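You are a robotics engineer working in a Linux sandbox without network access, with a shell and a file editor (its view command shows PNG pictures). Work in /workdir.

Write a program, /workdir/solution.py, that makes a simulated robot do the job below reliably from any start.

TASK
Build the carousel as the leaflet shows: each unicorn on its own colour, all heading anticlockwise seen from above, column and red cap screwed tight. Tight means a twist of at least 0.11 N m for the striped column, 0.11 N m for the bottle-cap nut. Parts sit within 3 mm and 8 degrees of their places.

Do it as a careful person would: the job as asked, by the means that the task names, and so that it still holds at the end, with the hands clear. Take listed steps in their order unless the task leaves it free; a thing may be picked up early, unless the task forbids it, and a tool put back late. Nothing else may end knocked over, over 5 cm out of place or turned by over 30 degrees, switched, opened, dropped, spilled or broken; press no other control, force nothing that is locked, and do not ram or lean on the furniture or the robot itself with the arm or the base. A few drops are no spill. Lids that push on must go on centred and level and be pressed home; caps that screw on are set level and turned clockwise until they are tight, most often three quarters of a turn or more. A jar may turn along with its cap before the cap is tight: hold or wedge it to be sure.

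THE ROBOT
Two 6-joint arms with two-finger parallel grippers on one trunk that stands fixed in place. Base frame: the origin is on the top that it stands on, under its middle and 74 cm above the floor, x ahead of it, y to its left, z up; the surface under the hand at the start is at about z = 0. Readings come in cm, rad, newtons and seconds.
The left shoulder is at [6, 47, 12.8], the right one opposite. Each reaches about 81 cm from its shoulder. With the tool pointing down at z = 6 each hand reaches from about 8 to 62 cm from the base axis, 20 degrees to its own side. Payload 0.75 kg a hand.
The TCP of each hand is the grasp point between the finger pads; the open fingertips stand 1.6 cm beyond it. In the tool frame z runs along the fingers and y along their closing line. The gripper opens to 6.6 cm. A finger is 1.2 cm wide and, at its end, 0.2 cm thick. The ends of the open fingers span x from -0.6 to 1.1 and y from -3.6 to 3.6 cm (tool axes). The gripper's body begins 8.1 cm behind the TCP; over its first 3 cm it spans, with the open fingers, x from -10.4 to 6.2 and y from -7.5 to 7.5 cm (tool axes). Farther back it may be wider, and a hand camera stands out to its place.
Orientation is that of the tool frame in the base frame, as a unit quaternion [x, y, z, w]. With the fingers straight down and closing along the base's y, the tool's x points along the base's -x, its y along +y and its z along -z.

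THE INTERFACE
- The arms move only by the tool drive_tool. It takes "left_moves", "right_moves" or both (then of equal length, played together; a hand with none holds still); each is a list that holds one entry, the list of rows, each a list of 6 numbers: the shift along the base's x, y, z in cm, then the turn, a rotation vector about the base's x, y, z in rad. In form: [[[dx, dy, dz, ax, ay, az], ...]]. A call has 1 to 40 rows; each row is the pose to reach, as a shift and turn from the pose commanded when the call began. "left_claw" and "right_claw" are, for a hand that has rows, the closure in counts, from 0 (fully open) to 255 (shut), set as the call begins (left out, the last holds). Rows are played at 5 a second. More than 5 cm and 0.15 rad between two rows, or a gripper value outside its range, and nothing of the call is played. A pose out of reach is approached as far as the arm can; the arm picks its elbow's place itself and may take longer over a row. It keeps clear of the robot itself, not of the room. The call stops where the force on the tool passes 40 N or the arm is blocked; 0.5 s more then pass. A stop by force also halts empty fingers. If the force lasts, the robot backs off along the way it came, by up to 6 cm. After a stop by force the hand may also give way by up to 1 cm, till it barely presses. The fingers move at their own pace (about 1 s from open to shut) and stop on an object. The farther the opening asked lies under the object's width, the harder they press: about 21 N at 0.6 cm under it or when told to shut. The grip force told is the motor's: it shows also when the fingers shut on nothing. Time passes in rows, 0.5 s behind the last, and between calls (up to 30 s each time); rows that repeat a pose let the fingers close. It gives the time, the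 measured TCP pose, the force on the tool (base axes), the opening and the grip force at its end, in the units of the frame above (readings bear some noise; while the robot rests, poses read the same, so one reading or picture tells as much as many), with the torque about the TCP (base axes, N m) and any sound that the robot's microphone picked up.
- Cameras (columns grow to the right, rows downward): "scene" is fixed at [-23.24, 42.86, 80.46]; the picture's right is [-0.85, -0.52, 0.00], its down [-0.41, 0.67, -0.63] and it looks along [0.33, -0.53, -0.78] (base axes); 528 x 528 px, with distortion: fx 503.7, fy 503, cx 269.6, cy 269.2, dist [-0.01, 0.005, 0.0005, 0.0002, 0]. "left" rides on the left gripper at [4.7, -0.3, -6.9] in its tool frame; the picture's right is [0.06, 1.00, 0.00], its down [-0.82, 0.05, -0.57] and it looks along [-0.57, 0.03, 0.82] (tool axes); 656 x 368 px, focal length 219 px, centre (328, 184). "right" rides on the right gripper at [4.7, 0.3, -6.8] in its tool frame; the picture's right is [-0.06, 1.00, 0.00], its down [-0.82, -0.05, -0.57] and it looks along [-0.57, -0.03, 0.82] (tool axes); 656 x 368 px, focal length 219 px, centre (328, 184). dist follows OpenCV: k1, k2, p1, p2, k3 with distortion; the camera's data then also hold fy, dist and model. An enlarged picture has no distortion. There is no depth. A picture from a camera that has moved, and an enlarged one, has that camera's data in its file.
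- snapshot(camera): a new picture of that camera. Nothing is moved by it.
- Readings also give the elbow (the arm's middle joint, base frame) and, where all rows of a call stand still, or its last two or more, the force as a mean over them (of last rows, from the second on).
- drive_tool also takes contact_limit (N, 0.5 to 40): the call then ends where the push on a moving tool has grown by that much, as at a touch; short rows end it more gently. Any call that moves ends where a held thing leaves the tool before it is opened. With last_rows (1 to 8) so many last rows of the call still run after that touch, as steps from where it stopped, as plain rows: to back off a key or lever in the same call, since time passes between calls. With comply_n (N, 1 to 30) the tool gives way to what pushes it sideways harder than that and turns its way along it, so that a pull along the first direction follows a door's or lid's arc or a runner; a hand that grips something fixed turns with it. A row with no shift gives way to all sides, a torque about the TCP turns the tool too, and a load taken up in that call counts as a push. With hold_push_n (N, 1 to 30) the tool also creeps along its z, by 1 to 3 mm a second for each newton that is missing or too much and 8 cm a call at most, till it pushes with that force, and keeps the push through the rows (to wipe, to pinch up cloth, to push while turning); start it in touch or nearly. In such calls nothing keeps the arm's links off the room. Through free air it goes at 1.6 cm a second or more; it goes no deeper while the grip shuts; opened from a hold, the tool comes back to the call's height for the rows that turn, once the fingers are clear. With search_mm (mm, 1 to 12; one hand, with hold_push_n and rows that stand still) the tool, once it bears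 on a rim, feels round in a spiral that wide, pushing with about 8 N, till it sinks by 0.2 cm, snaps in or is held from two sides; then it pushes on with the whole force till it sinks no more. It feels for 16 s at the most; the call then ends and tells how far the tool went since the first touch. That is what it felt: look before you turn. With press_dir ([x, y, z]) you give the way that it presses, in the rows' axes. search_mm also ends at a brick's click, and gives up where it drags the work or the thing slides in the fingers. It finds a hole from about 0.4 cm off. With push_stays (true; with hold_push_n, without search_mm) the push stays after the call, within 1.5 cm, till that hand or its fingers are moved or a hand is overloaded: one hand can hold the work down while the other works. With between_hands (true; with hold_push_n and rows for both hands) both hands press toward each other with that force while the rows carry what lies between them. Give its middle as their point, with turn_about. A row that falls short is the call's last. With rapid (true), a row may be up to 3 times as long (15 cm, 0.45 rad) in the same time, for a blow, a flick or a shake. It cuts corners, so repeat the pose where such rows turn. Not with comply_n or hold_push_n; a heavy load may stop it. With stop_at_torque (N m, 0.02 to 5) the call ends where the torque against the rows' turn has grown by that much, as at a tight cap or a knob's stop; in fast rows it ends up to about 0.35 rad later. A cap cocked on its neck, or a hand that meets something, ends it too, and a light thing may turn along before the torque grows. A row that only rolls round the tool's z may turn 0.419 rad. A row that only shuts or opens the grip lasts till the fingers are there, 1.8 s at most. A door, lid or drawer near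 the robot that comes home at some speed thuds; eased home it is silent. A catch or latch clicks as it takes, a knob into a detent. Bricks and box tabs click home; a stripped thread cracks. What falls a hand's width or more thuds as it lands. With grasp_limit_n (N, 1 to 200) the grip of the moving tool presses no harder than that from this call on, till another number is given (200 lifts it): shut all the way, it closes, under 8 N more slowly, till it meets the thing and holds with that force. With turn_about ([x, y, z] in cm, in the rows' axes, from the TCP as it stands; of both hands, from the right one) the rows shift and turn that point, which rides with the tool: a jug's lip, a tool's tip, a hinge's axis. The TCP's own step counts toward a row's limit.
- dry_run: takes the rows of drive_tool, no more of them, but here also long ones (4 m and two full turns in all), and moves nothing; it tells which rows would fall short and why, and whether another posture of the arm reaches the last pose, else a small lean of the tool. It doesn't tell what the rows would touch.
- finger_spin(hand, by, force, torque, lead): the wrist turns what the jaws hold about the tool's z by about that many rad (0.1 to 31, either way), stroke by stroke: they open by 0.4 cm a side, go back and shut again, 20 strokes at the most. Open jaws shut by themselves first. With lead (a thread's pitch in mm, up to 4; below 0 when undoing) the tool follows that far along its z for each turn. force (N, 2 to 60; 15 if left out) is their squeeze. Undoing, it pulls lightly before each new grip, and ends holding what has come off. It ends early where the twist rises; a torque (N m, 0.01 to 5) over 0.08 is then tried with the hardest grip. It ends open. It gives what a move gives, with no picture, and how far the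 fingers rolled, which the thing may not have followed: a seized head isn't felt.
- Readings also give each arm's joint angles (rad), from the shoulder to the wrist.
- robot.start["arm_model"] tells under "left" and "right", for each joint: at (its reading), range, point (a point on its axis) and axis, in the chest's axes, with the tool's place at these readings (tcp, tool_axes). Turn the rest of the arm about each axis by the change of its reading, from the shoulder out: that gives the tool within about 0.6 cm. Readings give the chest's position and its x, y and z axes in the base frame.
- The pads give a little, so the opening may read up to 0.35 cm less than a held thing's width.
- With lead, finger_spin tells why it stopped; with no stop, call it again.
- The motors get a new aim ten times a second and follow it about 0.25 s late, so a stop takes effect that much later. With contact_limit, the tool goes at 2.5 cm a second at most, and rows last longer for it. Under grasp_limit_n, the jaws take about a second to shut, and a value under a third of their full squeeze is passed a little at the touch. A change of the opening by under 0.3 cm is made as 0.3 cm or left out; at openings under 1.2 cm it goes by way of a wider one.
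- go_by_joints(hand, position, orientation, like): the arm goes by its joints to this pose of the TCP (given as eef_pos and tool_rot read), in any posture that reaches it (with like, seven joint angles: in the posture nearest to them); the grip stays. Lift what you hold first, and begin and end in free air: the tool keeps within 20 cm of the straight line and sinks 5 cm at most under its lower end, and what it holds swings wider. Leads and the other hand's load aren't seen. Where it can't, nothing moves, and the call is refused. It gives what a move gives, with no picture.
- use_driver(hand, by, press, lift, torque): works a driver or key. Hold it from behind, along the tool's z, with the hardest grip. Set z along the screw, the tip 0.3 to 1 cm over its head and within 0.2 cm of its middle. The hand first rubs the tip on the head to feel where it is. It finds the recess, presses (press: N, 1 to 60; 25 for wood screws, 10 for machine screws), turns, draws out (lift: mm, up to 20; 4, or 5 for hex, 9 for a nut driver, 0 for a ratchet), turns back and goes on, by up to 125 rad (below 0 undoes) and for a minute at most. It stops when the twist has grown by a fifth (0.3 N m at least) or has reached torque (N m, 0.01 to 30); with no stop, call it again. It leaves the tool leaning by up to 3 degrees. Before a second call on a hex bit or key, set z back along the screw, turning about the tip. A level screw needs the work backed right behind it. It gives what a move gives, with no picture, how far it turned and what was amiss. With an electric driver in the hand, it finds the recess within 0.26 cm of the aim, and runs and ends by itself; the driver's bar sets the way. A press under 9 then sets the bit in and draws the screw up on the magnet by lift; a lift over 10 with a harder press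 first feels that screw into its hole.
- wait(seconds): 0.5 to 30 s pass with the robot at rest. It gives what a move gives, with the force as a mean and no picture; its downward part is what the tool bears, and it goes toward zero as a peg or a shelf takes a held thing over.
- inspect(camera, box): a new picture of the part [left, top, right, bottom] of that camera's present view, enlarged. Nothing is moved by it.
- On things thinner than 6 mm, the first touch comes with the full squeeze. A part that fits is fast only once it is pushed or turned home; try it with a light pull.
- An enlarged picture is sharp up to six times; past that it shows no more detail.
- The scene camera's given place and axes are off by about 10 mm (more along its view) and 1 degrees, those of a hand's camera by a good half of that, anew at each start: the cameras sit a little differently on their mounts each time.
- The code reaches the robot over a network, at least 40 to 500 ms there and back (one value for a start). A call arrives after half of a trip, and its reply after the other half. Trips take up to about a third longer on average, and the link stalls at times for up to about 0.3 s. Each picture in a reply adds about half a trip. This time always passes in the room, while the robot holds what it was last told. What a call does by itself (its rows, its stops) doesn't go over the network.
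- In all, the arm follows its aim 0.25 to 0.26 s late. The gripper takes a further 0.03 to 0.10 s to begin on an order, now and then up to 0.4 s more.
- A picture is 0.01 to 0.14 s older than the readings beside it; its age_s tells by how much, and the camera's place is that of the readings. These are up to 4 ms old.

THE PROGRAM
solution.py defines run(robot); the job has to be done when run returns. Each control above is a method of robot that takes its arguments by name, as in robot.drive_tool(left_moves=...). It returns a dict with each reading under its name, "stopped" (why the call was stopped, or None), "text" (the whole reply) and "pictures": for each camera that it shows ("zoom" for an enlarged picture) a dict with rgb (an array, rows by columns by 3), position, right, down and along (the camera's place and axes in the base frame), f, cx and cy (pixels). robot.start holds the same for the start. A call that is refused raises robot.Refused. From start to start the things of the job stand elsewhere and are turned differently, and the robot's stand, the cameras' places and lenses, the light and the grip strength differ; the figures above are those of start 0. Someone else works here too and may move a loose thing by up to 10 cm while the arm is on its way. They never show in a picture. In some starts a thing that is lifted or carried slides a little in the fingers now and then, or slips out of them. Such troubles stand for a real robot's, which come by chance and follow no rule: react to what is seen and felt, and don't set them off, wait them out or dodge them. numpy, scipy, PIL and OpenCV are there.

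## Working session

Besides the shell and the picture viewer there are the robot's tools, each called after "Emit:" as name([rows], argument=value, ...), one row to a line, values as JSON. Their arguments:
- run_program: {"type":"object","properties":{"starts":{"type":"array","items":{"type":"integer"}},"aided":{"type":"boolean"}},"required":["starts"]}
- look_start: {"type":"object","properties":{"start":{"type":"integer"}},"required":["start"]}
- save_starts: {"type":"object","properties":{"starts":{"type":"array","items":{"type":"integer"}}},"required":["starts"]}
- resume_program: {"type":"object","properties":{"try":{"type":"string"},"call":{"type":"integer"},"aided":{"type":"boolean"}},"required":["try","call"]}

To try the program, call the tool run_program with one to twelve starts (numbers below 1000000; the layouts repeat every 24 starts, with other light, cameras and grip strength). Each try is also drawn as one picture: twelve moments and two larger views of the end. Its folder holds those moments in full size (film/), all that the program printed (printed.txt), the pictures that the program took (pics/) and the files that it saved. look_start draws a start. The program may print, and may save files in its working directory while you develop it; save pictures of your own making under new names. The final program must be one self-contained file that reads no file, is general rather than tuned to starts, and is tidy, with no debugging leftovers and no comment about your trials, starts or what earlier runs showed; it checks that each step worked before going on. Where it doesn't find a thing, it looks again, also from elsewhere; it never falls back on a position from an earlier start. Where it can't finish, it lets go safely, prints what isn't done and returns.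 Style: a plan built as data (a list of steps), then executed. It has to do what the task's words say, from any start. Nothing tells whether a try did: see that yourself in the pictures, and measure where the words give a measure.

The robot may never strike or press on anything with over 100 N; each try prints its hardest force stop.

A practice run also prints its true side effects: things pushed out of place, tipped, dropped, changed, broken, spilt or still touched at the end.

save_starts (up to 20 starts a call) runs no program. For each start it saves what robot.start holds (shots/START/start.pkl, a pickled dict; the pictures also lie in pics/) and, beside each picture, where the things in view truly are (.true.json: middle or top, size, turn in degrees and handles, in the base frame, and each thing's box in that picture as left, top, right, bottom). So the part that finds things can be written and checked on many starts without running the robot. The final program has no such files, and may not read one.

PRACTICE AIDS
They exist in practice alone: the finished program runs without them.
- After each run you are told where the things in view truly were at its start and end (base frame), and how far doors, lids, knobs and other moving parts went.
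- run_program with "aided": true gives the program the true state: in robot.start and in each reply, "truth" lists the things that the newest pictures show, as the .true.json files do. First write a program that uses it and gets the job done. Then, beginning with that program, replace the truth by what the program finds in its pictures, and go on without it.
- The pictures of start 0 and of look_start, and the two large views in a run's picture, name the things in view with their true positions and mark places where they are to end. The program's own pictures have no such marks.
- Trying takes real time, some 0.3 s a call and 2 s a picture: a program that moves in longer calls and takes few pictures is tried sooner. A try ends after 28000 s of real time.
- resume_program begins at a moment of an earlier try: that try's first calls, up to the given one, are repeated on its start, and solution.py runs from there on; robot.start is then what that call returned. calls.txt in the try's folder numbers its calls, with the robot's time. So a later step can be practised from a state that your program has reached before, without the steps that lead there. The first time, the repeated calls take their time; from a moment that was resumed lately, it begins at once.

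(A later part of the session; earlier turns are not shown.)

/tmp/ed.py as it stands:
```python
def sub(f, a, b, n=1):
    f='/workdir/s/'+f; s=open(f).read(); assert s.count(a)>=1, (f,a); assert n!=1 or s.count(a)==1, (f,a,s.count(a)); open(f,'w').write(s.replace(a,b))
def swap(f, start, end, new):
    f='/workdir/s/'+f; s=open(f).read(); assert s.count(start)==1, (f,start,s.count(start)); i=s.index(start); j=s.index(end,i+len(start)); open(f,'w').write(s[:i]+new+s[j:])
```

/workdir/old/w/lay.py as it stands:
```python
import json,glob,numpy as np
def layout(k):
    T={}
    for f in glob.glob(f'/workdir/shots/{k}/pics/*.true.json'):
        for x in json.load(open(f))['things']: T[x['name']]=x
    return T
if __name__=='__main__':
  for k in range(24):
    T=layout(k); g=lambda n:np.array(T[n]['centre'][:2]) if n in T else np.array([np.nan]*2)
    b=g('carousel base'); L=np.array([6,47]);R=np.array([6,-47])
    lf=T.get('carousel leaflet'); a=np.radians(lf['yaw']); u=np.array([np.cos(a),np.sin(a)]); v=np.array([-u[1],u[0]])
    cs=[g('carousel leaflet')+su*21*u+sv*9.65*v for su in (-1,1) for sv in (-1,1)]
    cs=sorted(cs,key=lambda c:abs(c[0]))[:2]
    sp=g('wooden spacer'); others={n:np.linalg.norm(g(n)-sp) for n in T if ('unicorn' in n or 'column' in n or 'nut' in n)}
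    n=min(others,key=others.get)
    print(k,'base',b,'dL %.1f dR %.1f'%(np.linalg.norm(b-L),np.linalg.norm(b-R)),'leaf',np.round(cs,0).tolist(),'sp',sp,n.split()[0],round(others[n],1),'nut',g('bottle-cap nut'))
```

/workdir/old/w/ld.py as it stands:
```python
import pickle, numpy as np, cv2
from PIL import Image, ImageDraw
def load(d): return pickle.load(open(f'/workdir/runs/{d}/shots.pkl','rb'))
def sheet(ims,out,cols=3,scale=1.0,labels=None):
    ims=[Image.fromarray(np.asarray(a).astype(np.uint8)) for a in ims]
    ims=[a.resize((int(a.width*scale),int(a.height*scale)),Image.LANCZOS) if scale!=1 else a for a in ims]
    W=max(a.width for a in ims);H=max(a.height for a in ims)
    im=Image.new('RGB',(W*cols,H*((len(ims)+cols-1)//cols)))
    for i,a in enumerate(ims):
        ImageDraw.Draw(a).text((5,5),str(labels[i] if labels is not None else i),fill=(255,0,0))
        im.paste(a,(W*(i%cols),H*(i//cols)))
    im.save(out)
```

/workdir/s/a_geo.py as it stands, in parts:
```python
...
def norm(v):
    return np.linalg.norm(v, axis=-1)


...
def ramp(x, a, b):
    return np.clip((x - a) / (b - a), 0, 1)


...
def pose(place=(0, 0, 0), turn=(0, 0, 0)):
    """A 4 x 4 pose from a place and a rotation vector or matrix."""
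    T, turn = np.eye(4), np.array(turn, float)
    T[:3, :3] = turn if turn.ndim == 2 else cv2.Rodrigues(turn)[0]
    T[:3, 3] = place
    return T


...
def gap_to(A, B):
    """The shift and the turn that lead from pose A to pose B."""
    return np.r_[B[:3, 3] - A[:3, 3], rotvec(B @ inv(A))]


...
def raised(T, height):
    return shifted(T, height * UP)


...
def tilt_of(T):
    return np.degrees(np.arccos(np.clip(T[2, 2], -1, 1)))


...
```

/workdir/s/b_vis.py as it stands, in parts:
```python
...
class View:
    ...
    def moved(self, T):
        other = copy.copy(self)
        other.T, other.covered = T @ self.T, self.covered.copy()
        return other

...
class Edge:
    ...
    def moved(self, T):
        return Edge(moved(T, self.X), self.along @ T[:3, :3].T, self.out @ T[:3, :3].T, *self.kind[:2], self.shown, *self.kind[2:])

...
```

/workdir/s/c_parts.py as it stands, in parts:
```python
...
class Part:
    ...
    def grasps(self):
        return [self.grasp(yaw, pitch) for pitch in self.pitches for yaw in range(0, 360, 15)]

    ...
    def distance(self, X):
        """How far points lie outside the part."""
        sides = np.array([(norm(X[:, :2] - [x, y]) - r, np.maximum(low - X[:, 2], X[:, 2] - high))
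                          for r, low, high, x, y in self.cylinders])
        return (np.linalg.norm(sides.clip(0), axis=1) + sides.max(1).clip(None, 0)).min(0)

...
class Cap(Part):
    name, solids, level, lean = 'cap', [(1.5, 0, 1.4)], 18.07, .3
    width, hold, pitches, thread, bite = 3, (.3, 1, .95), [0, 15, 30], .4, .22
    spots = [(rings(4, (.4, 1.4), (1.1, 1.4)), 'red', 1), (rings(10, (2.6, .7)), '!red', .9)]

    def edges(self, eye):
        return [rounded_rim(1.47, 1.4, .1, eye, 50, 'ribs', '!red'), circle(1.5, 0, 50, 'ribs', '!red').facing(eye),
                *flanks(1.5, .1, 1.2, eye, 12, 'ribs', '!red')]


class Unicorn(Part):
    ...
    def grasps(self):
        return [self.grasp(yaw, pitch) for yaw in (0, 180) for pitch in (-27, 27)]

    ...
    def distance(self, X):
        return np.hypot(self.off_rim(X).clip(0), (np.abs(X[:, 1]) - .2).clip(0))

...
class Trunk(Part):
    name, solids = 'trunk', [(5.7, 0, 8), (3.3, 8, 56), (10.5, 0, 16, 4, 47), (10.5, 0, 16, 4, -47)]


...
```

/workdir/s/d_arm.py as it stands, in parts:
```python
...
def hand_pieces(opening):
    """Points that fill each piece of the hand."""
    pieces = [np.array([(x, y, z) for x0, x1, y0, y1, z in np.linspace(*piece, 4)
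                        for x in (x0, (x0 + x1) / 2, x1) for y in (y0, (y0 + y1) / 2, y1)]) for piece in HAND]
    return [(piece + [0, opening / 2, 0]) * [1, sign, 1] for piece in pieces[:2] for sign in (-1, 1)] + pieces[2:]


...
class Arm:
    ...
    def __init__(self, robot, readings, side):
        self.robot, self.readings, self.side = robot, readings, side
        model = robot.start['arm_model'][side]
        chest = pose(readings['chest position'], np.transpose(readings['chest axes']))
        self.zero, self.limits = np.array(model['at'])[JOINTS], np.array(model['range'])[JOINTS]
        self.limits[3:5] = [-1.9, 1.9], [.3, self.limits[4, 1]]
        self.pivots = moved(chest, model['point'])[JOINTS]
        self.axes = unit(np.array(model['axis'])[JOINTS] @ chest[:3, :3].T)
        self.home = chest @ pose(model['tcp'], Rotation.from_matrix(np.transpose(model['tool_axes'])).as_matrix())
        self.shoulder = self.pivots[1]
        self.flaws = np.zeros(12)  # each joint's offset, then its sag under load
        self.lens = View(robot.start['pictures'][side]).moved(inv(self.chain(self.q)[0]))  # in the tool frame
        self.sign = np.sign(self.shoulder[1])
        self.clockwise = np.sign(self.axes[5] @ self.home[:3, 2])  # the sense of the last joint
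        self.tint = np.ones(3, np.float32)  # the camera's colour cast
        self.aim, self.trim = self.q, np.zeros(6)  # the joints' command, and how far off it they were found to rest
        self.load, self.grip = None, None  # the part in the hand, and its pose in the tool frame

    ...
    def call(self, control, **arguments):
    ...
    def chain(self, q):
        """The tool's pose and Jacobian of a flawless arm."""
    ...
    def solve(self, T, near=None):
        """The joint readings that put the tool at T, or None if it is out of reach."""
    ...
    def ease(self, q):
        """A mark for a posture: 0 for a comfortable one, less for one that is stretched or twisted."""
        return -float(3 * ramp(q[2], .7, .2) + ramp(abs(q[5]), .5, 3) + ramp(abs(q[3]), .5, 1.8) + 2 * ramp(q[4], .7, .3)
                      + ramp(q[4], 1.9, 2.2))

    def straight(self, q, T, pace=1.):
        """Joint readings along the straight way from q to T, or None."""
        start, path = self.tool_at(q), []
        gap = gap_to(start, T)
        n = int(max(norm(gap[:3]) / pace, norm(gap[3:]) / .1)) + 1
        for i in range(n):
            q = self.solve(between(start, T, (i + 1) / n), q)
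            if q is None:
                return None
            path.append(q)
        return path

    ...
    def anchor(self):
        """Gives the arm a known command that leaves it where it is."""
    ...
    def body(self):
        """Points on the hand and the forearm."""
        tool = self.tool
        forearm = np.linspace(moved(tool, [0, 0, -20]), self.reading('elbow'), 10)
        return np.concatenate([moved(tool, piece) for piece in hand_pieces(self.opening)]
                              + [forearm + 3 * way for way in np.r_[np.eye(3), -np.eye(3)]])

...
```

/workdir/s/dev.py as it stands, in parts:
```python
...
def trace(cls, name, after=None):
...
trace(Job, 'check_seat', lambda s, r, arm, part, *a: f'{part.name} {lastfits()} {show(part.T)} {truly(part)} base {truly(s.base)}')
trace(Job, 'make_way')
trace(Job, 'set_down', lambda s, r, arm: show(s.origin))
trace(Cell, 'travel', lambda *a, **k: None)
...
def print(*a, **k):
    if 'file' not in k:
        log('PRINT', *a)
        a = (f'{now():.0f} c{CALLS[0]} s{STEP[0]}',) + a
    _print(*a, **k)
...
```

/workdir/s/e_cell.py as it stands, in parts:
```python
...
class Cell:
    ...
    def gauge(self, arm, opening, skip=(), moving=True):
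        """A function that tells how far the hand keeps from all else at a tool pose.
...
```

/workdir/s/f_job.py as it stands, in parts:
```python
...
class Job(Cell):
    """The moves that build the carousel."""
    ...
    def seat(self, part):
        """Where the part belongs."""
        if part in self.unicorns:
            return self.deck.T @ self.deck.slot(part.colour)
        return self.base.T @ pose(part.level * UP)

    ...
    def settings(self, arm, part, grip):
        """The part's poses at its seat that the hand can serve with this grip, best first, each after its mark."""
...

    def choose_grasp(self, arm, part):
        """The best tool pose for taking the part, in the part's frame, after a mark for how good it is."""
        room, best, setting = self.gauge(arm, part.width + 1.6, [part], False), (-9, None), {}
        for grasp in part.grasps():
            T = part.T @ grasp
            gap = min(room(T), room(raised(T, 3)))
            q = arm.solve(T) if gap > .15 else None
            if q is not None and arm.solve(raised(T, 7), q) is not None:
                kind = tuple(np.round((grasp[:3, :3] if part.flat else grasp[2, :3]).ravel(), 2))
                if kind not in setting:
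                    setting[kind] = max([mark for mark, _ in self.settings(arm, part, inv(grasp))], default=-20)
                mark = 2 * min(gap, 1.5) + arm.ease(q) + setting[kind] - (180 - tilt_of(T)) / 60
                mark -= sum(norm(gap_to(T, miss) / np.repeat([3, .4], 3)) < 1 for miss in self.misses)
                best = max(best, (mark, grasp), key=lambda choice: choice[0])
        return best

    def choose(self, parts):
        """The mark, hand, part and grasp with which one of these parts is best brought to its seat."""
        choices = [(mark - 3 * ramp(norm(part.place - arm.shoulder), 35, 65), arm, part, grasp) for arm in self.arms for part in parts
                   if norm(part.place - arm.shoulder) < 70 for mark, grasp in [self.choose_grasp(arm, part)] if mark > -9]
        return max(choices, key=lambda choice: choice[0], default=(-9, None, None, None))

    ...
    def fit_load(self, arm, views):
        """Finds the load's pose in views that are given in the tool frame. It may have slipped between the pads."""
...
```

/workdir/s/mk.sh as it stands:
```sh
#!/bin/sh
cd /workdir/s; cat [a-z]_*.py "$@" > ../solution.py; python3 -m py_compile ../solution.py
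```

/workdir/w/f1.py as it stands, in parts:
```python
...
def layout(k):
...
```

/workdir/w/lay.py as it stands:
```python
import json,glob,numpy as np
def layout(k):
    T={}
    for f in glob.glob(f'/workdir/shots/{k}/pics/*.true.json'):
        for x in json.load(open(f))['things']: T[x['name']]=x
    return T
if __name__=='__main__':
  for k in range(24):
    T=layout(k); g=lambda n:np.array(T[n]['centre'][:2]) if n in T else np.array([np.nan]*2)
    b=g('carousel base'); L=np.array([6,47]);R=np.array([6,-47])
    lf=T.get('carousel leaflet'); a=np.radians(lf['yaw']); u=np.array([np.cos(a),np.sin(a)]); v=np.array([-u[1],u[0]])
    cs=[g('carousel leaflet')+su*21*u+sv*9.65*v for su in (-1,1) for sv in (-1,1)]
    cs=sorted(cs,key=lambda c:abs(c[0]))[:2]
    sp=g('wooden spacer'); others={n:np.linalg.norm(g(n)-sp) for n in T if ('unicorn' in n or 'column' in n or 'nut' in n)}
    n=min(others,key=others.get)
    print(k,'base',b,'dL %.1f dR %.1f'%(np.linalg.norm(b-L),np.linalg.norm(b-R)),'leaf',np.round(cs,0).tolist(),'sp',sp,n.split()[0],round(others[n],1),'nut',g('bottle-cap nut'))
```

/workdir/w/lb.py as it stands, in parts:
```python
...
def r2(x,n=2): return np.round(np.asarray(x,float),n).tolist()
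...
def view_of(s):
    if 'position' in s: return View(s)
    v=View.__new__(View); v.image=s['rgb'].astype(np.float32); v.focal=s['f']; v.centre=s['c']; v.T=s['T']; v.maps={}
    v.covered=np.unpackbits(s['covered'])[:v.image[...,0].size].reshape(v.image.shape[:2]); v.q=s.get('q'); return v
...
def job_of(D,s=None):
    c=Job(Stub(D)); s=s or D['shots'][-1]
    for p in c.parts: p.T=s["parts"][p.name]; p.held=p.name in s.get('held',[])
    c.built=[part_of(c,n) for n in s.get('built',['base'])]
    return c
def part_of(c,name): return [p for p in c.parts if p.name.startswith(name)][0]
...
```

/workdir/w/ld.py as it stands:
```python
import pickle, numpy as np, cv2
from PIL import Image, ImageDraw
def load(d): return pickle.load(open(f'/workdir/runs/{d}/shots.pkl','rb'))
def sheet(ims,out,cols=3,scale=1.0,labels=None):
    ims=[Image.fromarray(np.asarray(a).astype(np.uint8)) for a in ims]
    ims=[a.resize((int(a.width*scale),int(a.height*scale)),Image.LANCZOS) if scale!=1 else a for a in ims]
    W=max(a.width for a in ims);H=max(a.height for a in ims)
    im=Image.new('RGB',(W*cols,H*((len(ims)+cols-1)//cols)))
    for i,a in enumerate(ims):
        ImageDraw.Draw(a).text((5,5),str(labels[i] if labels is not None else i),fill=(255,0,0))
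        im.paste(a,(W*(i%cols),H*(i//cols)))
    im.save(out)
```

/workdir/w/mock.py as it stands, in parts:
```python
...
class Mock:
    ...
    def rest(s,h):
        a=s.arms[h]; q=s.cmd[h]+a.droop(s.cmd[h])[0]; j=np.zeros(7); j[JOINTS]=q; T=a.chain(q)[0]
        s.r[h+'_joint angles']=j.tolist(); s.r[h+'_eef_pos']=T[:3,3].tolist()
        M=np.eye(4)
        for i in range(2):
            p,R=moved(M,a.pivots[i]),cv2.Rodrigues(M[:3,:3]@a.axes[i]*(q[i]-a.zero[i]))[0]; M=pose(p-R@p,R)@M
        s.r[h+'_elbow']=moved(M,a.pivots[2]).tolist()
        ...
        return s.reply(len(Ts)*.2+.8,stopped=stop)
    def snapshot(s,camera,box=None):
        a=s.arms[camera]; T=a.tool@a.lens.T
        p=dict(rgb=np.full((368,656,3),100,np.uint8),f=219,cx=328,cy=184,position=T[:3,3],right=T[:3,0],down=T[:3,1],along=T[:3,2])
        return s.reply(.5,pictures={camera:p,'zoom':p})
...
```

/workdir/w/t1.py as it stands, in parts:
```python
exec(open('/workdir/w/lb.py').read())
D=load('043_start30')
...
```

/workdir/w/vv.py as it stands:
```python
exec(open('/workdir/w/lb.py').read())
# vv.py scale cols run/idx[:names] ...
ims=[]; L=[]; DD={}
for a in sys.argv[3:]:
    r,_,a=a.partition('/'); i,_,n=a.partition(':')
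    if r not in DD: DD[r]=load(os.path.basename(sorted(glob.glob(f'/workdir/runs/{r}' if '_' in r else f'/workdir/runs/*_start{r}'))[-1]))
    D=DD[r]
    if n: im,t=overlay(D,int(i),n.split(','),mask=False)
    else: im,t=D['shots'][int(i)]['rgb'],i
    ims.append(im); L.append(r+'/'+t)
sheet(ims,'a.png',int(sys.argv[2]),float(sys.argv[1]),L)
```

Emit:
run_program(starts=[2], aided=true)

```text
start 2: the program ran to its end; ended at 27 s after 262 calls; force stops 0; side effects: none; picture: runs/044_start2/film.png
truly, at the start (base frame, cm): carousel base middle [19.3, 0.0, 3.8], turned -85.0 degrees; wooden spacer middle [-1.8, 22.2, 1.1], turned -110.0 degrees; carousel deck middle [3.9, -25.3, 1.6], turned -70.0 degrees; pink carousel unicorn middle [8.5, 25.7, 4.2], turned -90.0 degrees; yellow carousel unicorn middle [2.5, 25.7, 4.2], turned -90.0 degrees; green carousel unicorn middle [14.5, 25.6, 4.2], turned -90.0 degrees; blue carousel unicorn middle [8.5, 16.7, 4.2], turned -90.0 degrees; purple carousel unicorn middle [14.5, 16.6, 4.2], turned -90.0 degrees; striped canopy middle [22.8, -35.4, 2.9], turned 1.0 degrees; striped column middle [22.6, 16.6, 6.8], turned 90.0 degrees; bottle-cap nut middle [8.3, 33.7, 0.7], turned 132.0 degrees; carousel leaflet middle [43.2, 4.4, 13.3], turned -96.0 degrees; rider board middle [13.1, 21.2, 1.1], turned -90.0 degrees; canopy board middle [12.7, -25.3, 0.3], turned -90.0 degrees
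truly, at the end (base frame, cm): carousel base middle [19.3, 0.0, 3.8], turned -85.0 degrees; wooden spacer middle [-1.8, 22.2, 1.1], turned -110.0 degrees; carousel deck middle [3.9, -25.3, 1.6], turned -70.0 degrees; pink carousel unicorn middle [8.5, 25.7, 4.2], turned -90.0 degrees; yellow carousel unicorn middle [2.5, 25.7, 4.2], turned -90.0 degrees; green carousel unicorn middle [14.5, 25.6, 4.2], turned -90.0 degrees; blue carousel unicorn middle [8.5, 16.7, 4.2], turned -90.0 degrees; purple carousel unicorn middle [14.5, 16.6, 4.2], turned -90.0 degrees; striped canopy middle [22.8, -35.4, 2.9], turned 1.0 degrees; striped column middle [22.6, 16.6, 6.8], turned 90.0 degrees; bottle-cap nut middle [8.3, 33.7, 0.7], turned 132.0 degrees; carousel leaflet middle [43.2, 4.4, 13.3], turned -96.0 degrees; rider board middle [13.1, 21.2, 1.1], turned -90.0 degrees; canopy board middle [12.7, -25.3, 0.3], turned -90.0 degrees
4 c2 s0 260 {'stopped': None, 'text': 'every row is in reach', 'every row is in reach': '', 'truth': [{'name': 'carousel base', 'centre': [19.3, 0.0, 3.8], 'size': [16.0, 16.0, 7.6], 'yaw': -85.0, 'tilt': 0, 'foot_top_z': [0.0, 7.6]}, {'name': 'wooden spacer', 'centre': [-1.8, 22.2, 1.1], 'size': [2.6, 2.6, 1.4], 'yaw': -110.0, 'tilt': 18, 'foot_top_z': [-0.1, 2.2]}, {'name': 'carousel deck', 'centre': [3.9, -25.3, 1.6], 'size': [13.8, 13.9, 2.0], 'yaw': -70.0, 'tilt': 0, 'foot_top_z': [0.6, 2.6]}, {'name': 'pink carousel unicorn', 'centre': [8.5, 25.7, 4.2], 'size': [4.8, 0.4, 7.1], 'yaw': -90.0, 'tilt': 2, 'foot_top_z': [0.6, 7.7]}, {'name': 'yellow carousel unicorn', 'centre': [2.5, 25.7, 4.2], 'size': [4.8, 0.4, 7.1], 'yaw': -90.0, 'tilt': 2, 'foot_top_z': [0.6, 7.7]}, {'name': 'green carousel unicorn', 'centre': [14.5, 25.6, 4.2], 'size':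 [4.8, 0.4, 7.1], 'yaw': -90.0, 'tilt': 2, 'foot_top_z': [0.6, 7.7]}, {'name': 'blue carousel unicorn', 'centre': [8.5, 16.7, 4.2], 'size': [4.8, 0.4, 7.1], 'yaw': -90.0, 'tilt': 2, 'foot_top_z': [0.6, 7.7]}, {'name': 'purple carousel unicorn', 'centre': [14.5, 16.6, 4.2], 'size': [4.8, 0.4, 7.1], 'yaw': -90.0, 'tilt': 2, 'foot_top_z': [0.6, 7.7]}, {'name': 'striped canopy', 'centre': [22.8, -35.4, 2.9], 'size': [14.4, 14.4, 4.8], 'yaw': 1.0, 'tilt': 4, 'foot_top_z': [0.0, 5.8]}, {'name': 'striped column', 'centre': [22.6, 16.6, 6.8], 'size': [2.5, 2.5, 12.4], 'yaw': 90.0, 'tilt': 0, 'foot_top_z': [0.6, 13.0]}, {'name': 'bottle-cap nut', 'centre': [8.3, 33.7, 0.7], 'size': [3.0, 3.0, 1.4], 'yaw': 132.0, 'tilt': 0, 'foot_top_z': [0.0, 1.5]}, {'name': 'carousel leaflet', 'centre': [43.2, 4.4, 13.3], 'size': [42.0, 19.3, 26.5], 'yaw': -96.0, 'tilt': 0, 'foot_top_z': [0.0, 26.5]}, {'name': 'rider board', 'centre': [13.1, 21.2, 1.1], 'size': [17.0, 28.0, 2.1], 'yaw': -90.0, 'tilt': 0, 'foot_top_z': [0.0, 2.1]}, {'name': 'canopy board', 'centre': [12.7, -25.3, 0.3], 'size': [17.0, 33.0, 0.6], 'yaw': -90.0, 'tilt': 0, 'foot_top_z': [0.0, 0.6]}]}
```

```bash
cd /workdir/w; cat > t3.py <<'E'
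exec(open('/workdir/w/lb.py').read())
O=pickle.load(open('/workdir/runs/044_start2/dry.pkl','rb'))
from collections import Counter
import re
print(Counter(re.sub(r'[-\d.]+','#',o[3]['text'])[:200] for o in O).most_common(6))
ok=np.array([o[3]['text'].startswith('every') for o in O])
print(ok.mean())
for o in sorted(O,key=lambda o:-o[2]):
    if not o[3]['text'].startswith('every') and o[2]>1: print(round(o[2],1),r2(o[0][:3,3],1),r2(o[1]),o[3]['text'][:150])
d=np.array([o[2] for o in O])
for a in np.arange(-1.5,5,.5): print(a, ok[(d>=a)&(d<a+.5)].mean().round(2), ((d>=a)&(d<a+.5)).sum())
E
python3 t3.py
```

```text
[('every row is in reach', 157), ("left hand would fall short: row # (row #: the arm would meet the robot's body; short by # cm and # rad; no clear posture reaches the last pose from here; it does with the tool turned by [#, #, #] rad ", 32), ("left hand would fall short: row # (row #: the arm would meet the robot's body; short by # cm and # rad; no clear posture reaches the last pose from here)", 20), ("left hand would fall short: row #, # (row #: the arm would meet the robot's body; short by # cm and # rad; no clear posture reaches the last pose from here)", 15), ("left hand would fall short: row #, # (row #: the arm would meet the robot's body; short by # cm and # rad; no clear posture reaches the last pose from here; it does with the tool turned by [#, #, #] r", 13), ('left hand would fall short: row #, #, #, # (row #: joint # at its end (# is at the shoulder); short by # cm and # rad; another posture of the arm reaches the last pose)', 6)]
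0.6038461538461538
4.4 [25.2, 43.3, 2.2] [0.25, -0.07, 2.45, -0.07, 1.02, 2.95] left hand would fall short: row 5, 6, 7, 8 (row 5: joint 6 at its end (1 is at the shoulder); short by 0.4 cm and 0.332 rad; another posture of the ar
3.9 [-6.2, 32.8, 2.2] [2.61, 0.02, 2.43, -0.34, 1.14, 2.7] left hand would fall short: row 8 (row 8: the arm would meet the robot's body; short by 1.8 cm and 0.0 rad; no clear posture reaches the last pose fro
3.7 [-3.0, 30.6, 2.2] [1.91, 0.08, 2.35, 0.17, 1.22, -2.93] left hand would fall short: row 5, 6, 7, 8 (row 5: joint 6 at its end (1 is at the shoulder); short by 0.5 cm and 0.436 rad; another posture of the ar
3.6 [18.2, 40.2, 5.5] [0.13, -0.21, 2.54, 0.28, 1.28, -2.73] left hand would fall short: row 7, 8 (row 7: the arm would meet the robot's body; short by 1.9 cm and 0.0 rad; no clear posture reaches the last pose 
3.1 [21.5, 38.1, 2.2] [0.52, -0.31, 2.66, -0.0, 0.8, -1.44] left hand would fall short: row 8 (row 8: the arm would meet the robot's body; short by 0.4 cm and 0.0 rad; no clear posture reaches the last pose fro
2.8 [20.7, 39.5, 5.5] [0.7, -0.33, 2.56, -0.21, 1.1, 2.43] left hand would fall short: row 8 (row 8: the arm would meet the robot's body; short by 0.4 cm and 0.0 rad; no clear posture reaches the last pose fro
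2.7 [16.1, 39.7, 5.5] [0.3, -0.22, 2.55, 0.21, 1.31, -2.83] left hand would fall short: row 7, 8 (row 7: the arm would meet the robot's body; short by 1.9 cm and 0.0 rad; no clear posture reaches the last pose 
2.7 [9.3, 32.0, 2.2] [0.92, -0.09, 2.58, 0.37, 1.1, -2.68] left hand would fall short: row 8 (row 8: the arm would meet the robot's body; short by 3.0 cm and 0.0 rad; no clear posture reaches the last pose fro
2.7 [8.3, 34.0, 8.0] [1.61, -0.24, 2.46, -0.14, 1.43, 2.92] left hand would fall short: row 8 (row 8: the arm would meet the robot's body; short by 2.2 cm and 0.0 rad; no clear posture reaches the last pose fro
2.6 [17.8, 44.2, 8.0] [0.36, -0.5, 2.58, -0.08, 1.31, 2.87] left hand would fall short: row 5, 6, 7, 8 (row 5: joint 6 at its end (1 is at the shoulder); short by 0.3 cm and 0.419 rad; no clear posture reaches 
2.5 [20.6, 44.3, 8.0] [0.18, -0.61, 2.62, 0.0, 1.13, 2.64] left hand would fall short: row 5, 6, 7, 8 (row 5: joint 6 at its end (1 is at the shoulder); short by 0.4 cm and 0.559 rad; another posture of the ar
2.5 [-8.6, 36.1, 8.0] [2.5, -0.47, 2.53, 0.0, 1.07, 2.83] left hand would fall short: row 8 (row 8: the arm would meet the robot's body; short by 1.4 cm and 0.0 rad; no clear posture reaches the last pose fro
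2.4 [20.6, 41.6, 5.5] [0.11, -0.37, 2.59, 0.21, 1.11, -2.44] left hand would fall short: row 8 (row 8: the arm would meet the robot's body; short by 1.1 cm and 0.0 rad; no clear posture reaches the last pose fro
2.4 [1.8, 29.2, 5.5] [1.68, -0.22, 2.46, 0.12, 1.14, -2.78] left hand would fall short: row 5, 6, 7, 8 (row 5: joint 6 at its end (1 is at the shoulder); short by 0.4 cm and 0.541 rad; another posture of the ar
2.3 [19.1, 41.5, 5.5] [0.19, -0.39, 2.6, 0.16, 1.15, -2.62] left hand would fall short: row 7, 8 (row 7: the arm would meet the robot's body; short by 0.4 cm and 0.0 rad; no clear posture reaches the last pose 
2.1 [17.4, 38.0, 5.5] [1.09, -0.21, 2.54, -0.32, 1.26, 2.67] left hand would fall short: row 7, 8 (row 7: the arm would meet the robot's body; short by 1.7 cm and 0.0 rad; no clear posture reaches the last pose 
1.9 [20.1, 41.0, 8.0] [-0.16, -0.39, 2.58, 0.44, 1.29, -2.37] left hand would fall short: row 8 (row 8: the arm would meet the robot's body; short by 1.4 cm and 0.0 rad; no clear posture reaches the last pose fro
1.6 [14.2, 35.0, 2.2] [0.68, -0.05, 2.53, 0.23, 1.16, -2.86] left hand would fall short: row 6, 7, 8 (row 6: the arm would meet the robot's body; short by 0.6 cm and 0.0 rad; no clear posture reaches the last po
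1.6 [21.2, 43.8, 8.0] [0.2, -0.58, 2.6, -0.0, 1.11, -1.17] left hand would fall short: row 8 (row 8: the arm would meet the robot's body; short by 0.4 cm and 0.0 rad; no clear posture reaches the last pose fro
1.5 [-4.0, 35.8, 5.5] [2.13, -0.34, 2.57, 0.14, 1.15, -2.7] left hand would fall short: row 5, 6, 7, 8 (row 5: joint 6 at its end (1 is at the shoulder); short by 0.7 cm and 0.646 rad; no clear posture reaches 
1.5 [14.5, 38.8, 5.5] [0.86, -0.44, 2.64, -0.06, 1.2, 2.94] left hand would fall short: row 5, 6, 7, 8 (row 5: joint 6 at its end (1 is at the shoulder); short by 0.2 cm and 0.349 rad; no clear posture reaches 
1.5 [15.0, 40.2, 5.5] [0.5, -0.48, 2.67, 0.09, 1.2, -2.86] left hand would fall short: row 7, 8 (row 7: the arm would meet the robot's body; short by 1.9 cm and 0.0 rad; no clear posture reaches the last pose 
1.3 [-4.7, 39.3, 5.5] [2.35, -0.17, 2.5, 0.12, 1.33, -2.97] left hand would fall short: row 4, 5, 6, 7, 8 (row 4: joint 6 at its end (1 is at the shoulder); short by 1.1 cm and 0.925 rad; no clear posture reach
1.2 [18.7, 40.1, 5.5] [0.23, -0.41, 2.62, 0.21, 1.12, -2.43] left hand would fall short: row 7, 8 (row 7: the arm would meet the robot's body; short by 1.6 cm and 0.0 rad; no clear posture reaches the last pose 
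1.0 [19.9, 37.7, 2.2] [-0.03, -0.27, 2.76, 0.66, 0.91, -2.29] left hand would fall short: row 7, 8 (row 7: the arm would meet the robot's body; short by 2.9 cm and 0.0 rad; no clear posture reaches the last pose 
-1.5 0.0 14
-1.0 0.2 25
-0.5 0.3 20
0.0 0.54 28
0.5 0.39 28
1.0 0.65 17
1.5 0.89 28
2.0 0.81 21
2.5 0.68 22
3.0 0.93 15
3.5 0.75 12
4.0 0.95 19
4.5 1.0 11
```

```bash
cd /workdir/s; python3 - <<'E'
exec(open('/tmp/ed.py').read())
sub('c_parts.py', "(10.5, 0, 16, 4, 47), (10.5, 0, 16, 4, -47)", "(8.5, 0, 16, 4, 47), (8.5, 0, 16, 4, -47)")
sub('d_arm.py', """    def straight(self""", """    def clears_itself(self, T):
        \"\"\"Whether the hand gets down to T without meeting the robot's own body.\"\"\"
        key, q = T.round(1).tobytes(), self.solve(T)
        if key not in self.cleared and q[2] > 2.2:
            poses = [self.chain(p)[0] for p in np.linspace(self.aim, self.solve(raised(T, 7), q), 12)]
            rows = [gap_to(poses[0], there).tolist() for there in poses[1:] + [raised(self.chain(q)[0], -.7)]]
            self.cleared[key] = f'{len(rows)} (' not in self.call('dry_run', **{f'{self.side}_moves': [rows]})['text']
        return self.cleared.get(key, True)

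    def straight(self""")
sub('d_arm.py', """        self.load, self.grip = None, None""", """        self.cleared = {}  # what the robot has told about poses near its shoulder
        self.load, self.grip = None, None""")
swap('f_job.py', "    def choose_grasp(", "    def choose(", '''    def choose_grasp(self, arm, part):
        """The best tool pose for taking the part, in the part's frame, after a mark for how good it is."""
        room, choices, setting = self.gauge(arm, part.width + 1.6, [part], False), [], {}
        for grasp in part.grasps():
            T = part.T @ grasp
            gap = min(room(T), room(raised(T, 3)))
            q = arm.solve(T) if gap > .15 else None
            if q is not None and arm.solve(raised(T, 7), q) is not None:
                kind = tuple(np.round((grasp[:3, :3] if part.flat else grasp[2, :3]).ravel(), 2))
                if kind not in setting:
                    setting[kind] = max([mark for mark, _ in self.settings(arm, part, inv(grasp))], default=-20)
                missed = sum(norm(gap_to(T, miss) / np.repeat([3, .4], 3)) < 1 for miss in self.misses)
                choices.append((2 * min(gap, 1.5) + arm.ease(q) + setting[kind] - (180 - tilt_of(T)) / 60 - missed, grasp))
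        return next(((mark, grasp) for mark, grasp in sorted(choices, key=lambda choice: -choice[0])
                     if mark > -9 and arm.clears_itself(part.T @ grasp)), (-9, None))

''')
sub('dev.py', "trace(Job, 'make_way')", "trace(Job, 'make_way')\ntrace(Arm, 'clears_itself', lambda s, r, T: None if r or sys._getframe(5).f_code.co_name != 'put_on' and 0 else f'NO {r2(T[:3, 3], 1)} {r2(T[:3, 2])}')")
sub('../w/mock.py', "    def snapshot(", "    def dry_run(s,**k): return dict(text='every row is in reach',stopped=None)\n    def snapshot(")
E
cat > old/x_dry2.py <<'E'
def run(robot):
    c = Job(robot); a = c.arms[0]
    a.anchor(); c.rest(a)
    for place in ([8.3, 33.7, 0], [16.5, 34.1, .6], [6, 35, 0], [14, 37, 0]):
        c.cap.T = pose(place); line = ''
        for pitch in (0, 15, 30):
            for yaw in range(0, 360, 15):
                T = c.cap.T @ c.cap.grasp(yaw, pitch); q = a.solve(T)
                d = min(c.fixtures[0].distance(moved(T, piece)).min() for piece in hand_pieces(4.6))
                line += '-' if q is None or a.solve(raised(T, 7), q) is None else 'xo'[a.clears_itself(T)] if d > .15 else 'XO'[a.clears_itself(T)]
            line += ' '
        print(line)
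E
./mk.sh dev.py old/x_dry2.py
```

```text
(no output)
```

Emit:
run_program(starts=[2], aided=true)

```text
start 2: the program ran to its end; ended at 28 s after 263 calls; force stops 0; side effects: none; picture: runs/045_start2/film.png
truly, at the start (base frame, cm): carousel base middle [19.3, 0.0, 3.8], turned -85.0 degrees; wooden spacer middle [-1.8, 22.2, 1.1], turned -110.0 degrees; carousel deck middle [3.9, -25.3, 1.6], turned -70.0 degrees; pink carousel unicorn middle [8.5, 25.7, 4.2], turned -90.0 degrees; yellow carousel unicorn middle [2.5, 25.7, 4.2], turned -90.0 degrees; green carousel unicorn middle [14.5, 25.6, 4.2], turned -90.0 degrees; blue carousel unicorn middle [8.5, 16.7, 4.2], turned -90.0 degrees; purple carousel unicorn middle [14.5, 16.6, 4.2], turned -90.0 degrees; striped canopy middle [22.8, -35.4, 2.9], turned 1.0 degrees; striped column middle [22.6, 16.6, 6.8], turned 90.0 degrees; bottle-cap nut middle [8.3, 33.7, 0.7], turned 132.0 degrees; carousel leaflet middle [43.2, 4.4, 13.3], turned -96.0 degrees; rider board middle [13.1, 21.2, 1.1], turned -90.0 degrees; canopy board middle [12.7, -25.3, 0.3], turned -90.0 degrees
truly, at the end (base frame, cm): carousel base middle [19.3, 0.0, 3.8], turned -85.0 degrees; wooden spacer middle [-1.8, 22.2, 1.1], turned -110.0 degrees; carousel deck middle [3.9, -25.3, 1.6], turned -70.0 degrees; pink carousel unicorn middle [8.5, 25.7, 4.2], turned -90.0 degrees; yellow carousel unicorn middle [2.5, 25.7, 4.2], turned -90.0 degrees; green carousel unicorn middle [14.5, 25.6, 4.2], turned -90.0 degrees; blue carousel unicorn middle [8.5, 16.7, 4.2], turned -90.0 degrees; purple carousel unicorn middle [14.5, 16.6, 4.2], turned -90.0 degrees; striped canopy middle [22.8, -35.4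, 2.9], turned 1.0 degrees; striped column middle [22.6, 16.6, 6.8], turned 90.0 degrees; bottle-cap nut middle [8.3, 33.7, 0.7], turned 132.0 degrees; carousel leaflet middle [43.2, 4.4, 13.3], turned -96.0 degrees; rider board middle [13.1, 21.2, 1.1], turned -90.0 degrees; canopy board middle [12.7, -25.3, 0.3], turned -90.0 degrees
4 c67 s0 XXXXXXX-XXXXXXXXXXXXXXXX XXXXXX--OXXXXXXXXXXXXXXX XXXxxo--ooxxXXXXXX--XXXX 
4 c134 s0 xxxxxxoOX-OXxxxxxxooooox XXxxxooo--ooxxxxxXXxXxXx XXxxoooo--oooxxxxXXXXXXX 
4 c198 s0 XXXXXX-XXXXXXXXXXXXXXXXX XXXXXX-XXXXXXXXXXXXXXXXX XXXXX---XXXXXXXXX---XXXX 
4 c263 s0 XXXXXXXXX-XXXXXXXXXXXXXX XXXXXXXO--XXXXXXXXXXXXXX XXXXXxxo--xxxxXXXXXX--XX
```

```bash
cd /workdir/w; cat > t4.py <<'E'
exec(open('/workdir/w/f1.py').read().split("if __name__")[0])
out={}
for k in range(24):
    c=layout(k); out[k]={p.name:None if p.T is None else p.T.round(3).tolist() for p in c.parts}
    near=sorted((round(min(norm((p.place-a.shoulder)[:2]) for a in c.arms),1),p.name) for p in c.parts if p.T is not None)[:2]
    print(k,r2(c.arms[0].shoulder,1),r2(c.arms[1].shoulder,1),near,[p.name for p in c.parts if p.T is None])
open('/workdir/s/old/lay.py','w').write('LAY = %r\n'%out)
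E
python3 t4.py
```

```text
0 [6.0, 47.0, 12.8] [6.0, -47.0, 12.8] [(np.float64(17.7), 'deck'), (np.float64(22.4), 'canopy')] []
1 [6.0, 47.0, 12.8] [6.0, -47.0, 12.8] [(np.float64(16.3), 'cap'), (np.float64(18.6), 'pink unicorn')] []
2 [6.0, 47.0, 12.8] [6.0, -47.0, 12.8] [(np.float64(13.5), 'cap'), (np.float64(20.4), 'canopy')] []
3 [6.0, 47.0, 12.8] [6.0, -47.0, 12.8] [(np.float64(22.5), 'cap'), (np.float64(23.1), 'pink unicorn')] []
4 [6.0, 47.0, 12.8] [6.0, -47.0, 12.8] [(np.float64(15.1), 'cap'), (np.float64(22.6), 'pink unicorn')] []
5 [6.0, 47.0, 12.8] [6.0, -47.0, 12.8] [(np.float64(23.1), 'pink unicorn'), (np.float64(23.2), 'deck')] []
6 [6.0, 47.0, 12.8] [6.0, -47.0, 12.8] [(np.float64(16.9), 'cap'), (np.float64(20.0), 'deck')] []
7 [6.0, 47.0, 12.8] [6.0, -47.0, 12.8] [(np.float64(17.6), 'deck'), (np.float64(18.0), 'spacer')] []
8 [6.0, 47.0, 12.8] [6.0, -47.0, 12.8] [(np.float64(18.0), 'deck'), (np.float64(22.7), 'canopy')] []
9 [6.0, 47.0, 12.8] [6.0, -47.0, 12.8] [(np.float64(19.6), 'deck'), (np.float64(20.5), 'cap')] []
10 [6.0, 47.0, 12.8] [6.0, -47.0, 12.8] [(np.float64(16.9), 'cap'), (np.float64(17.3), 'deck')] []
11 [6.0, 47.0, 12.8] [6.0, -47.0, 12.8] [(np.float64(17.6), 'cap'), (np.float64(22.9), 'deck')] []
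12 [6.0, 47.0, 12.8] [6.0, -47.0, 12.8] [(np.float64(18.1), 'deck'), (np.float64(21.5), 'pink unicorn')] []
13 [6.0, 47.0, 12.8] [6.0, -47.0, 12.8] [(np.float64(18.1), 'deck'), (np.float64(20.5), 'spacer')] []
14 [6.0, 47.0, 12.8] [6.0, -47.0, 12.8] [(np.float64(15.8), 'cap'), (np.float64(18.4), 'deck')] []
15 [6.0, 47.0, 12.8] [6.0, -47.0, 12.8] [(np.float64(16.6), 'pink unicorn'), (np.float64(17.0), 'cap')] []
16 [6.0, 47.0, 12.8] [6.0, -47.0, 12.8] [(np.float64(20.9), 'deck'), (np.float64(21.4), 'yellow unicorn')] []
17 [6.0, 47.0, 12.8] [6.0, -47.0, 12.8] [(np.float64(17.7), 'deck'), (np.float64(20.1), 'cap')] []
18 [6.0, 47.0, 12.8] [6.0, -47.0, 12.8] [(np.float64(16.7), 'cap'), (np.float64(23.7), 'pink unicorn')] []
19 [6.0, 47.0, 12.8] [6.0, -47.0, 12.8] [(np.float64(17.1), 'cap'), (np.float64(18.9), 'deck')] []
20 [6.0, 47.0, 12.8] [6.0, -47.0, 12.8] [(np.float64(19.5), 'yellow unicorn'), (np.float64(19.9), 'pink unicorn')] []
21 [6.0, 47.0, 12.8] [6.0, -47.0, 12.8] [(np.float64(18.2), 'yellow unicorn'), (np.float64(19.5), 'pink unicorn')] []
22 [6.0, 47.0, 12.8] [6.0, -47.0, 12.8] [(np.float64(20.8), 'deck'), (np.float64(21.0), 'pink unicorn')] []
23 [6.0, 47.0, 12.8] [6.0, -47.0, 12.8] [(np.float64(19.4), 'cap'), (np.float64(19.9), 'canopy')] []
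```

```bash
cd /workdir/s; sed -i 's/width, hold, pitches, thread, bite = 3, (.3, 1, .95), \[0, 15, 30\], .4, .22/width, hold, pitches, thread, bite = 3, (.3, 1, .95), [0, 15, 30, 37], .4, .22/' c_parts.py; grep -n "0, 15, 30, 37" c_parts.py; cat > old/x_dry3.py <<'E'
def run(robot):
    c = Job(robot)
    for a in c.arms:
        a.anchor(); c.rest(a)
    for k, L in LAY.items():
        for p in c.parts: p.T = np.array(L[p.name])
        line = ''
        for p in [c.spacer, c.deck, c.column, *c.unicorns, c.canopy, c.cap]:
            n = sum(not v for a in c.arms for v in a.cleared.values())
            m, arm, _, g = c.choose([p])
            n = sum(not v for a in c.arms for v in a.cleared.values()) - n
            if n: line += f'{p.name} {m:.1f} no{n} ' + (f'{arm.side[0]} pitch {180 - tilt_of(g):.0f} {r2(arm.solve(p.T @ g), 1)}; ' if arm else '; ')
            p.T = c.seat(p)
        if line: print(k, line)
E
./mk.sh dev.py old/lay.py old/x_dry3.py
```

```text
206:    width, hold, pitches, thread, bite = 3, (.3, 1, .95), [0, 15, 30, 37], .4, .22
```

Emit:
run_program(starts=[2], aided=true)

```text
start 2: the program ran to its end; ended at 58 s after 161 calls; force stops 0; side effects: none; picture: runs/046_start2/film.png
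truly, at the start (base frame, cm): carousel base middle [19.3, 0.0, 3.8], turned -85.0 degrees; wooden spacer middle [-1.8, 22.2, 1.1], turned -110.0 degrees; carousel deck middle [3.9, -25.3, 1.6], turned -70.0 degrees; pink carousel unicorn middle [8.5, 25.7, 4.2], turned -90.0 degrees; yellow carousel unicorn middle [2.5, 25.7, 4.2], turned -90.0 degrees; green carousel unicorn middle [14.5, 25.6, 4.2], turned -90.0 degrees; blue carousel unicorn middle [8.5, 16.7, 4.2], turned -90.0 degrees; purple carousel unicorn middle [14.5, 16.6, 4.2], turned -90.0 degrees; striped canopy middle [22.8, -35.4, 2.9], turned 1.0 degrees; striped column middle [22.6, 16.6, 6.8], turned 90.0 degrees; bottle-cap nut middle [8.3, 33.7, 0.7], turned 132.0 degrees; carousel leaflet middle [43.2, 4.4, 13.3], turned -96.0 degrees; rider board middle [13.1, 21.2, 1.1], turned -90.0 degrees; canopy board middle [12.7, -25.3, 0.3], turned -90.0 degrees
truly, at the end (base frame, cm): carousel base middle [19.3, 0.0, 3.8], turned -85.0 degrees; wooden spacer middle [-1.8, 22.2, 1.1], turned -110.0 degrees; carousel deck middle [3.9, -25.3, 1.6], turned -70.0 degrees; pink carousel unicorn middle [8.5, 25.7, 4.2], turned -90.0 degrees; yellow carousel unicorn middle [2.5, 25.7, 4.2], turned -90.0 degrees; green carousel unicorn middle [14.5, 25.6, 4.2], turned -90.0 degrees; blue carousel unicorn middle [8.5, 16.7, 4.2], turned -90.0 degrees; purple carousel unicorn middle [14.5, 16.6, 4.2], turned -90.0 degrees; striped canopy middle [22.8, -35.4, 2.9], turned 1.0 degrees; striped column middle [22.6, 16.6, 6.8], turned 90.0 degrees; bottle-cap nut middle [8.3, 33.7, 0.7], turned 132.0 degrees; canopy board middle [12.7, -25.3, 0.3], turned -90.0 degrees; rider board middle [13.1, 21.2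, 1.1], turned -90.0 degrees; carousel leaflet middle [43.2, 4.4, 13.3], turned -96.0 degrees
9 c29 s0 2 cap 2.2 no5 l pitch 37 [1.1, 0.1, 2.5, 0.2, 1.2, -3.0]; 
9 c43 s0 4 cap 2.6 no2 l pitch 0 [1.3, -0.4, 2.7, 0.0, 0.8, 0.2]; 
9 c83 s0 10 cap 2.7 no9 l pitch 15 [0.8, -0.2, 2.6, -0.2, 1.0, 2.6]; 
9 c89 s0 11 cap 3.0 no1 l pitch 0 [1.0, -0.3, 2.7, -0.0, 0.8, -0.1]; 
9 c107 s0 14 cap 2.8 no1 l pitch 15 [1.3, -0.2, 2.6, -0.2, 0.9, 2.5];
```

```bash
cd /workdir/s; python3 - <<'E'
exec(open('/tmp/ed.py').read())
sub('d_arm.py', """        return -float(3 * ramp(q[2], .7, .2) + ramp(abs(q[5]), .5, 3) + ramp(abs(q[3]), .5, 1.8) + 2 * ramp(q[4], .7, .3)
                      + ramp(q[4], 1.9, 2.2))
""", """        return -float(3 * ramp(q[2], .7, .2) + ramp(abs(q[3]), .5, 1.8) + 2 * ramp(q[4], .7, .3) + ramp(q[4], 1.9, 2.2)
                      + ramp(abs(q[5]), .5, 3) + ramp(abs(q[5]), 2.8, 3))
""")
E
cd ../w; grep -n -E "check_load|measure" ../runs/043_start28/log.txt | tail -7 | cut -c1-160; grep -E "measure FAILED" ../runs/043_start41/log.txt | cut -c1-200; cat > t5.py <<'E'
exec(open('/workdir/w/lb.py').read())
class A: pass
def fl(D,ids):
    s=D['shots'][ids[0]]; c=job_of(D,s); p=part_of(c,s['held'][0]); a=A(); a.load=p; a.tool=s['tool']; a.grip=inv(a.tool)@p.T; g=a.grip
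    out=[]
    global best_fit
    bf=best_fit
    def spy(*x,**k):
        f=bf(*x,**k); out.append(f); return f
    best_fit=spy
    try: c.fit_load(a,[view_of(s).moved(inv(a.tool))])
    except Trouble as t: print(t)
    best_fit=bf
    print(ids,p.name,round(out[0].share,2),r2(gap_to(g,out[0].T)[:3]),r2(np.degrees(gap_to(g,out[0].T)[3:]),1))
D=load('043_start28')
for i,s in enumerate(D['shots']):
    if s['tag']=='check_load' and s['held']==['deck']: fl(D,[i])
D=load('043_start41')
for i,s in enumerate(D['shots']):
    if s['tag']=='measure' and s['held']==['blue unicorn'] and s['opening']<1: fl(D,[i])
E
python3 t5.py
```

```text
45:177 c83 measure 1x[#26,27 sh 0.82 sup 84 d [-0.0, -0.0, 0.0] [-0.0, 0.0, 0.0]] off [0.03, -0.13, 5.65] [-0.1, -0.0, 15.2]
59:210 c101 check_load 1x[#31 sh 0.92 sup 230 d [-0.01, 0.01, -0.01] [0.0, -0.1, 0.1]] part [5.64, -22.08, 5.27] yaw -83.5 tilt [-0.2, 0.5] TRUE [5.6, -22.1, 6.
60:214 c103 check_load FAILED the deck is not in the hand as it should be 7x[#32 sh 0.36 sup 90 d [-0.01, 0.0, 0.01] [0.1, 0.0, 0.5]]
64:230 c112 check_load FAILED the deck is not in the hand as it should be 7x[#34 sh 0.36 sup 89 d [-0.01, 0.0, 0.01] [0.1, 0.0, 0.5]]
68:247 c121 check_load FAILED the deck is not in the hand as it should be 7x[#36 sh 0.34 sup 84 d [-0.03, -0.0, 0.49] [0.0, 0.6, -0.3]]
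72:264 c130 check_load FAILED the deck is not in the hand as it should be 7x[#38 sh 0.34 sup 85 d [-0.03, -0.0, 0.49] [0.1, 0.6, -0.1]]
76:280 c139 check_load FAILED the deck is not in the hand as it should be 7x[#40 sh 0.37 sup 92 d [-0.03, -0.0, 0.49] [0.1, 0.5, 0.4]]
741 c331 measure FAILED the blue unicorn is not in the hand as it should be 7x[#80,81 sh 0.39 sup 72 d [-0.11, 0.0, 0.02] [-0.2, -0.5, -0.2]]
792 c351 measure FAILED the blue unicorn is not in the hand as it should be 7x[#85,86 sh 0.37 sup 69 d [0.0, -0.01, 0.0] [-0.1, 0.0, -0.1]]
[31] deck 0.92 [-0.01, 0.01, -0.01] [0.0, -0.1, 0.1]
[32] deck 0.92 [-0.0, -0.0, 0.0] [0.1, -0.0, 6.8]
[34] deck 0.92 [-0.0, -0.0, -0.0] [0.1, -0.0, 6.9]
[36] deck 0.9 [-0.02, -0.0, 0.48] [0.1, 0.5, 7.7]
[38] deck 0.88 [-0.02, -0.0, 0.47] [0.1, 0.5, 7.7]
[40] deck 0.92 [-0.02, -0.0, 0.47] [0.1, 0.5, 7.7]
[80] blue unicorn 0.45 [-0.13, -0.01, -0.06] [-0.2, -1.0, -0.0]
[83] blue unicorn 0.43 [-0.13, -0.01, -0.04] [-0.2, -0.9, 0.0]
[85] blue unicorn 0.42 [-0.02, -0.02, -0.1] [0.1, -0.7, 0.2]
[88] blue unicorn 0.43 [-0.04, -0.02, -0.11] [-0.0, -0.8, 0.3]
```

```bash
cd /workdir/w; python3 vv.py 1 2 41/80:blue 41/81:blue 35/60:purple 35/61:purple
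```

```text
(no output)
```

View /workdir/w/a.png

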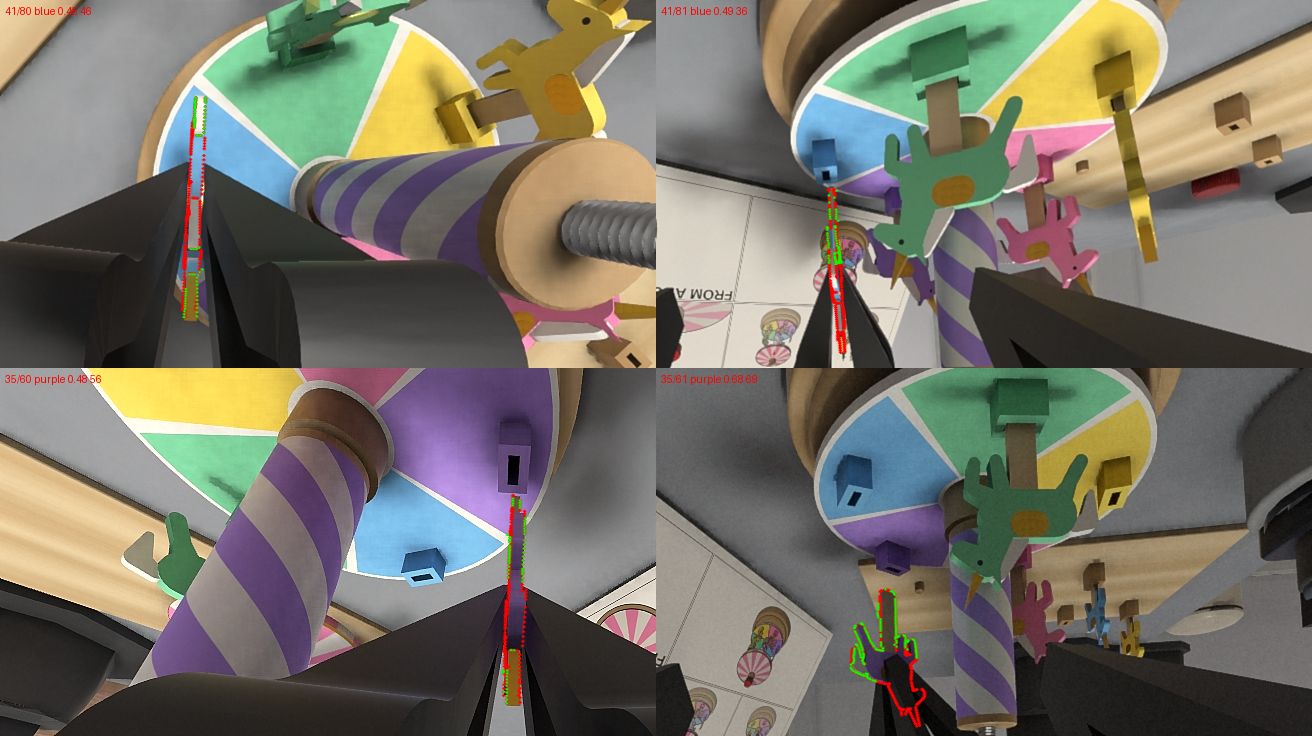

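```bash
cd /workdir/w; (python3 mock.py 2 0.03 & python3 mock.py 17; wait) | cut -c1-200; cd ../s; ./mk.sh dev.py
```

```text
426 c207 s7 row out of reach [1.12, 0.88, 0.43, 0.48, 1.8, 1.64] ['bring', 'outer', '_travel2', 'travel', 'play']
787 c370 s15 The carousel is built.
787 c370 s15 wall 55
259 c120 s4 Trouble: the column is not in the hand as it should be.
342 c165 s5 Trouble: the column does not sit in its place.
873 c422 s15 The carousel is built.
873 c422 s15 wall 60
```

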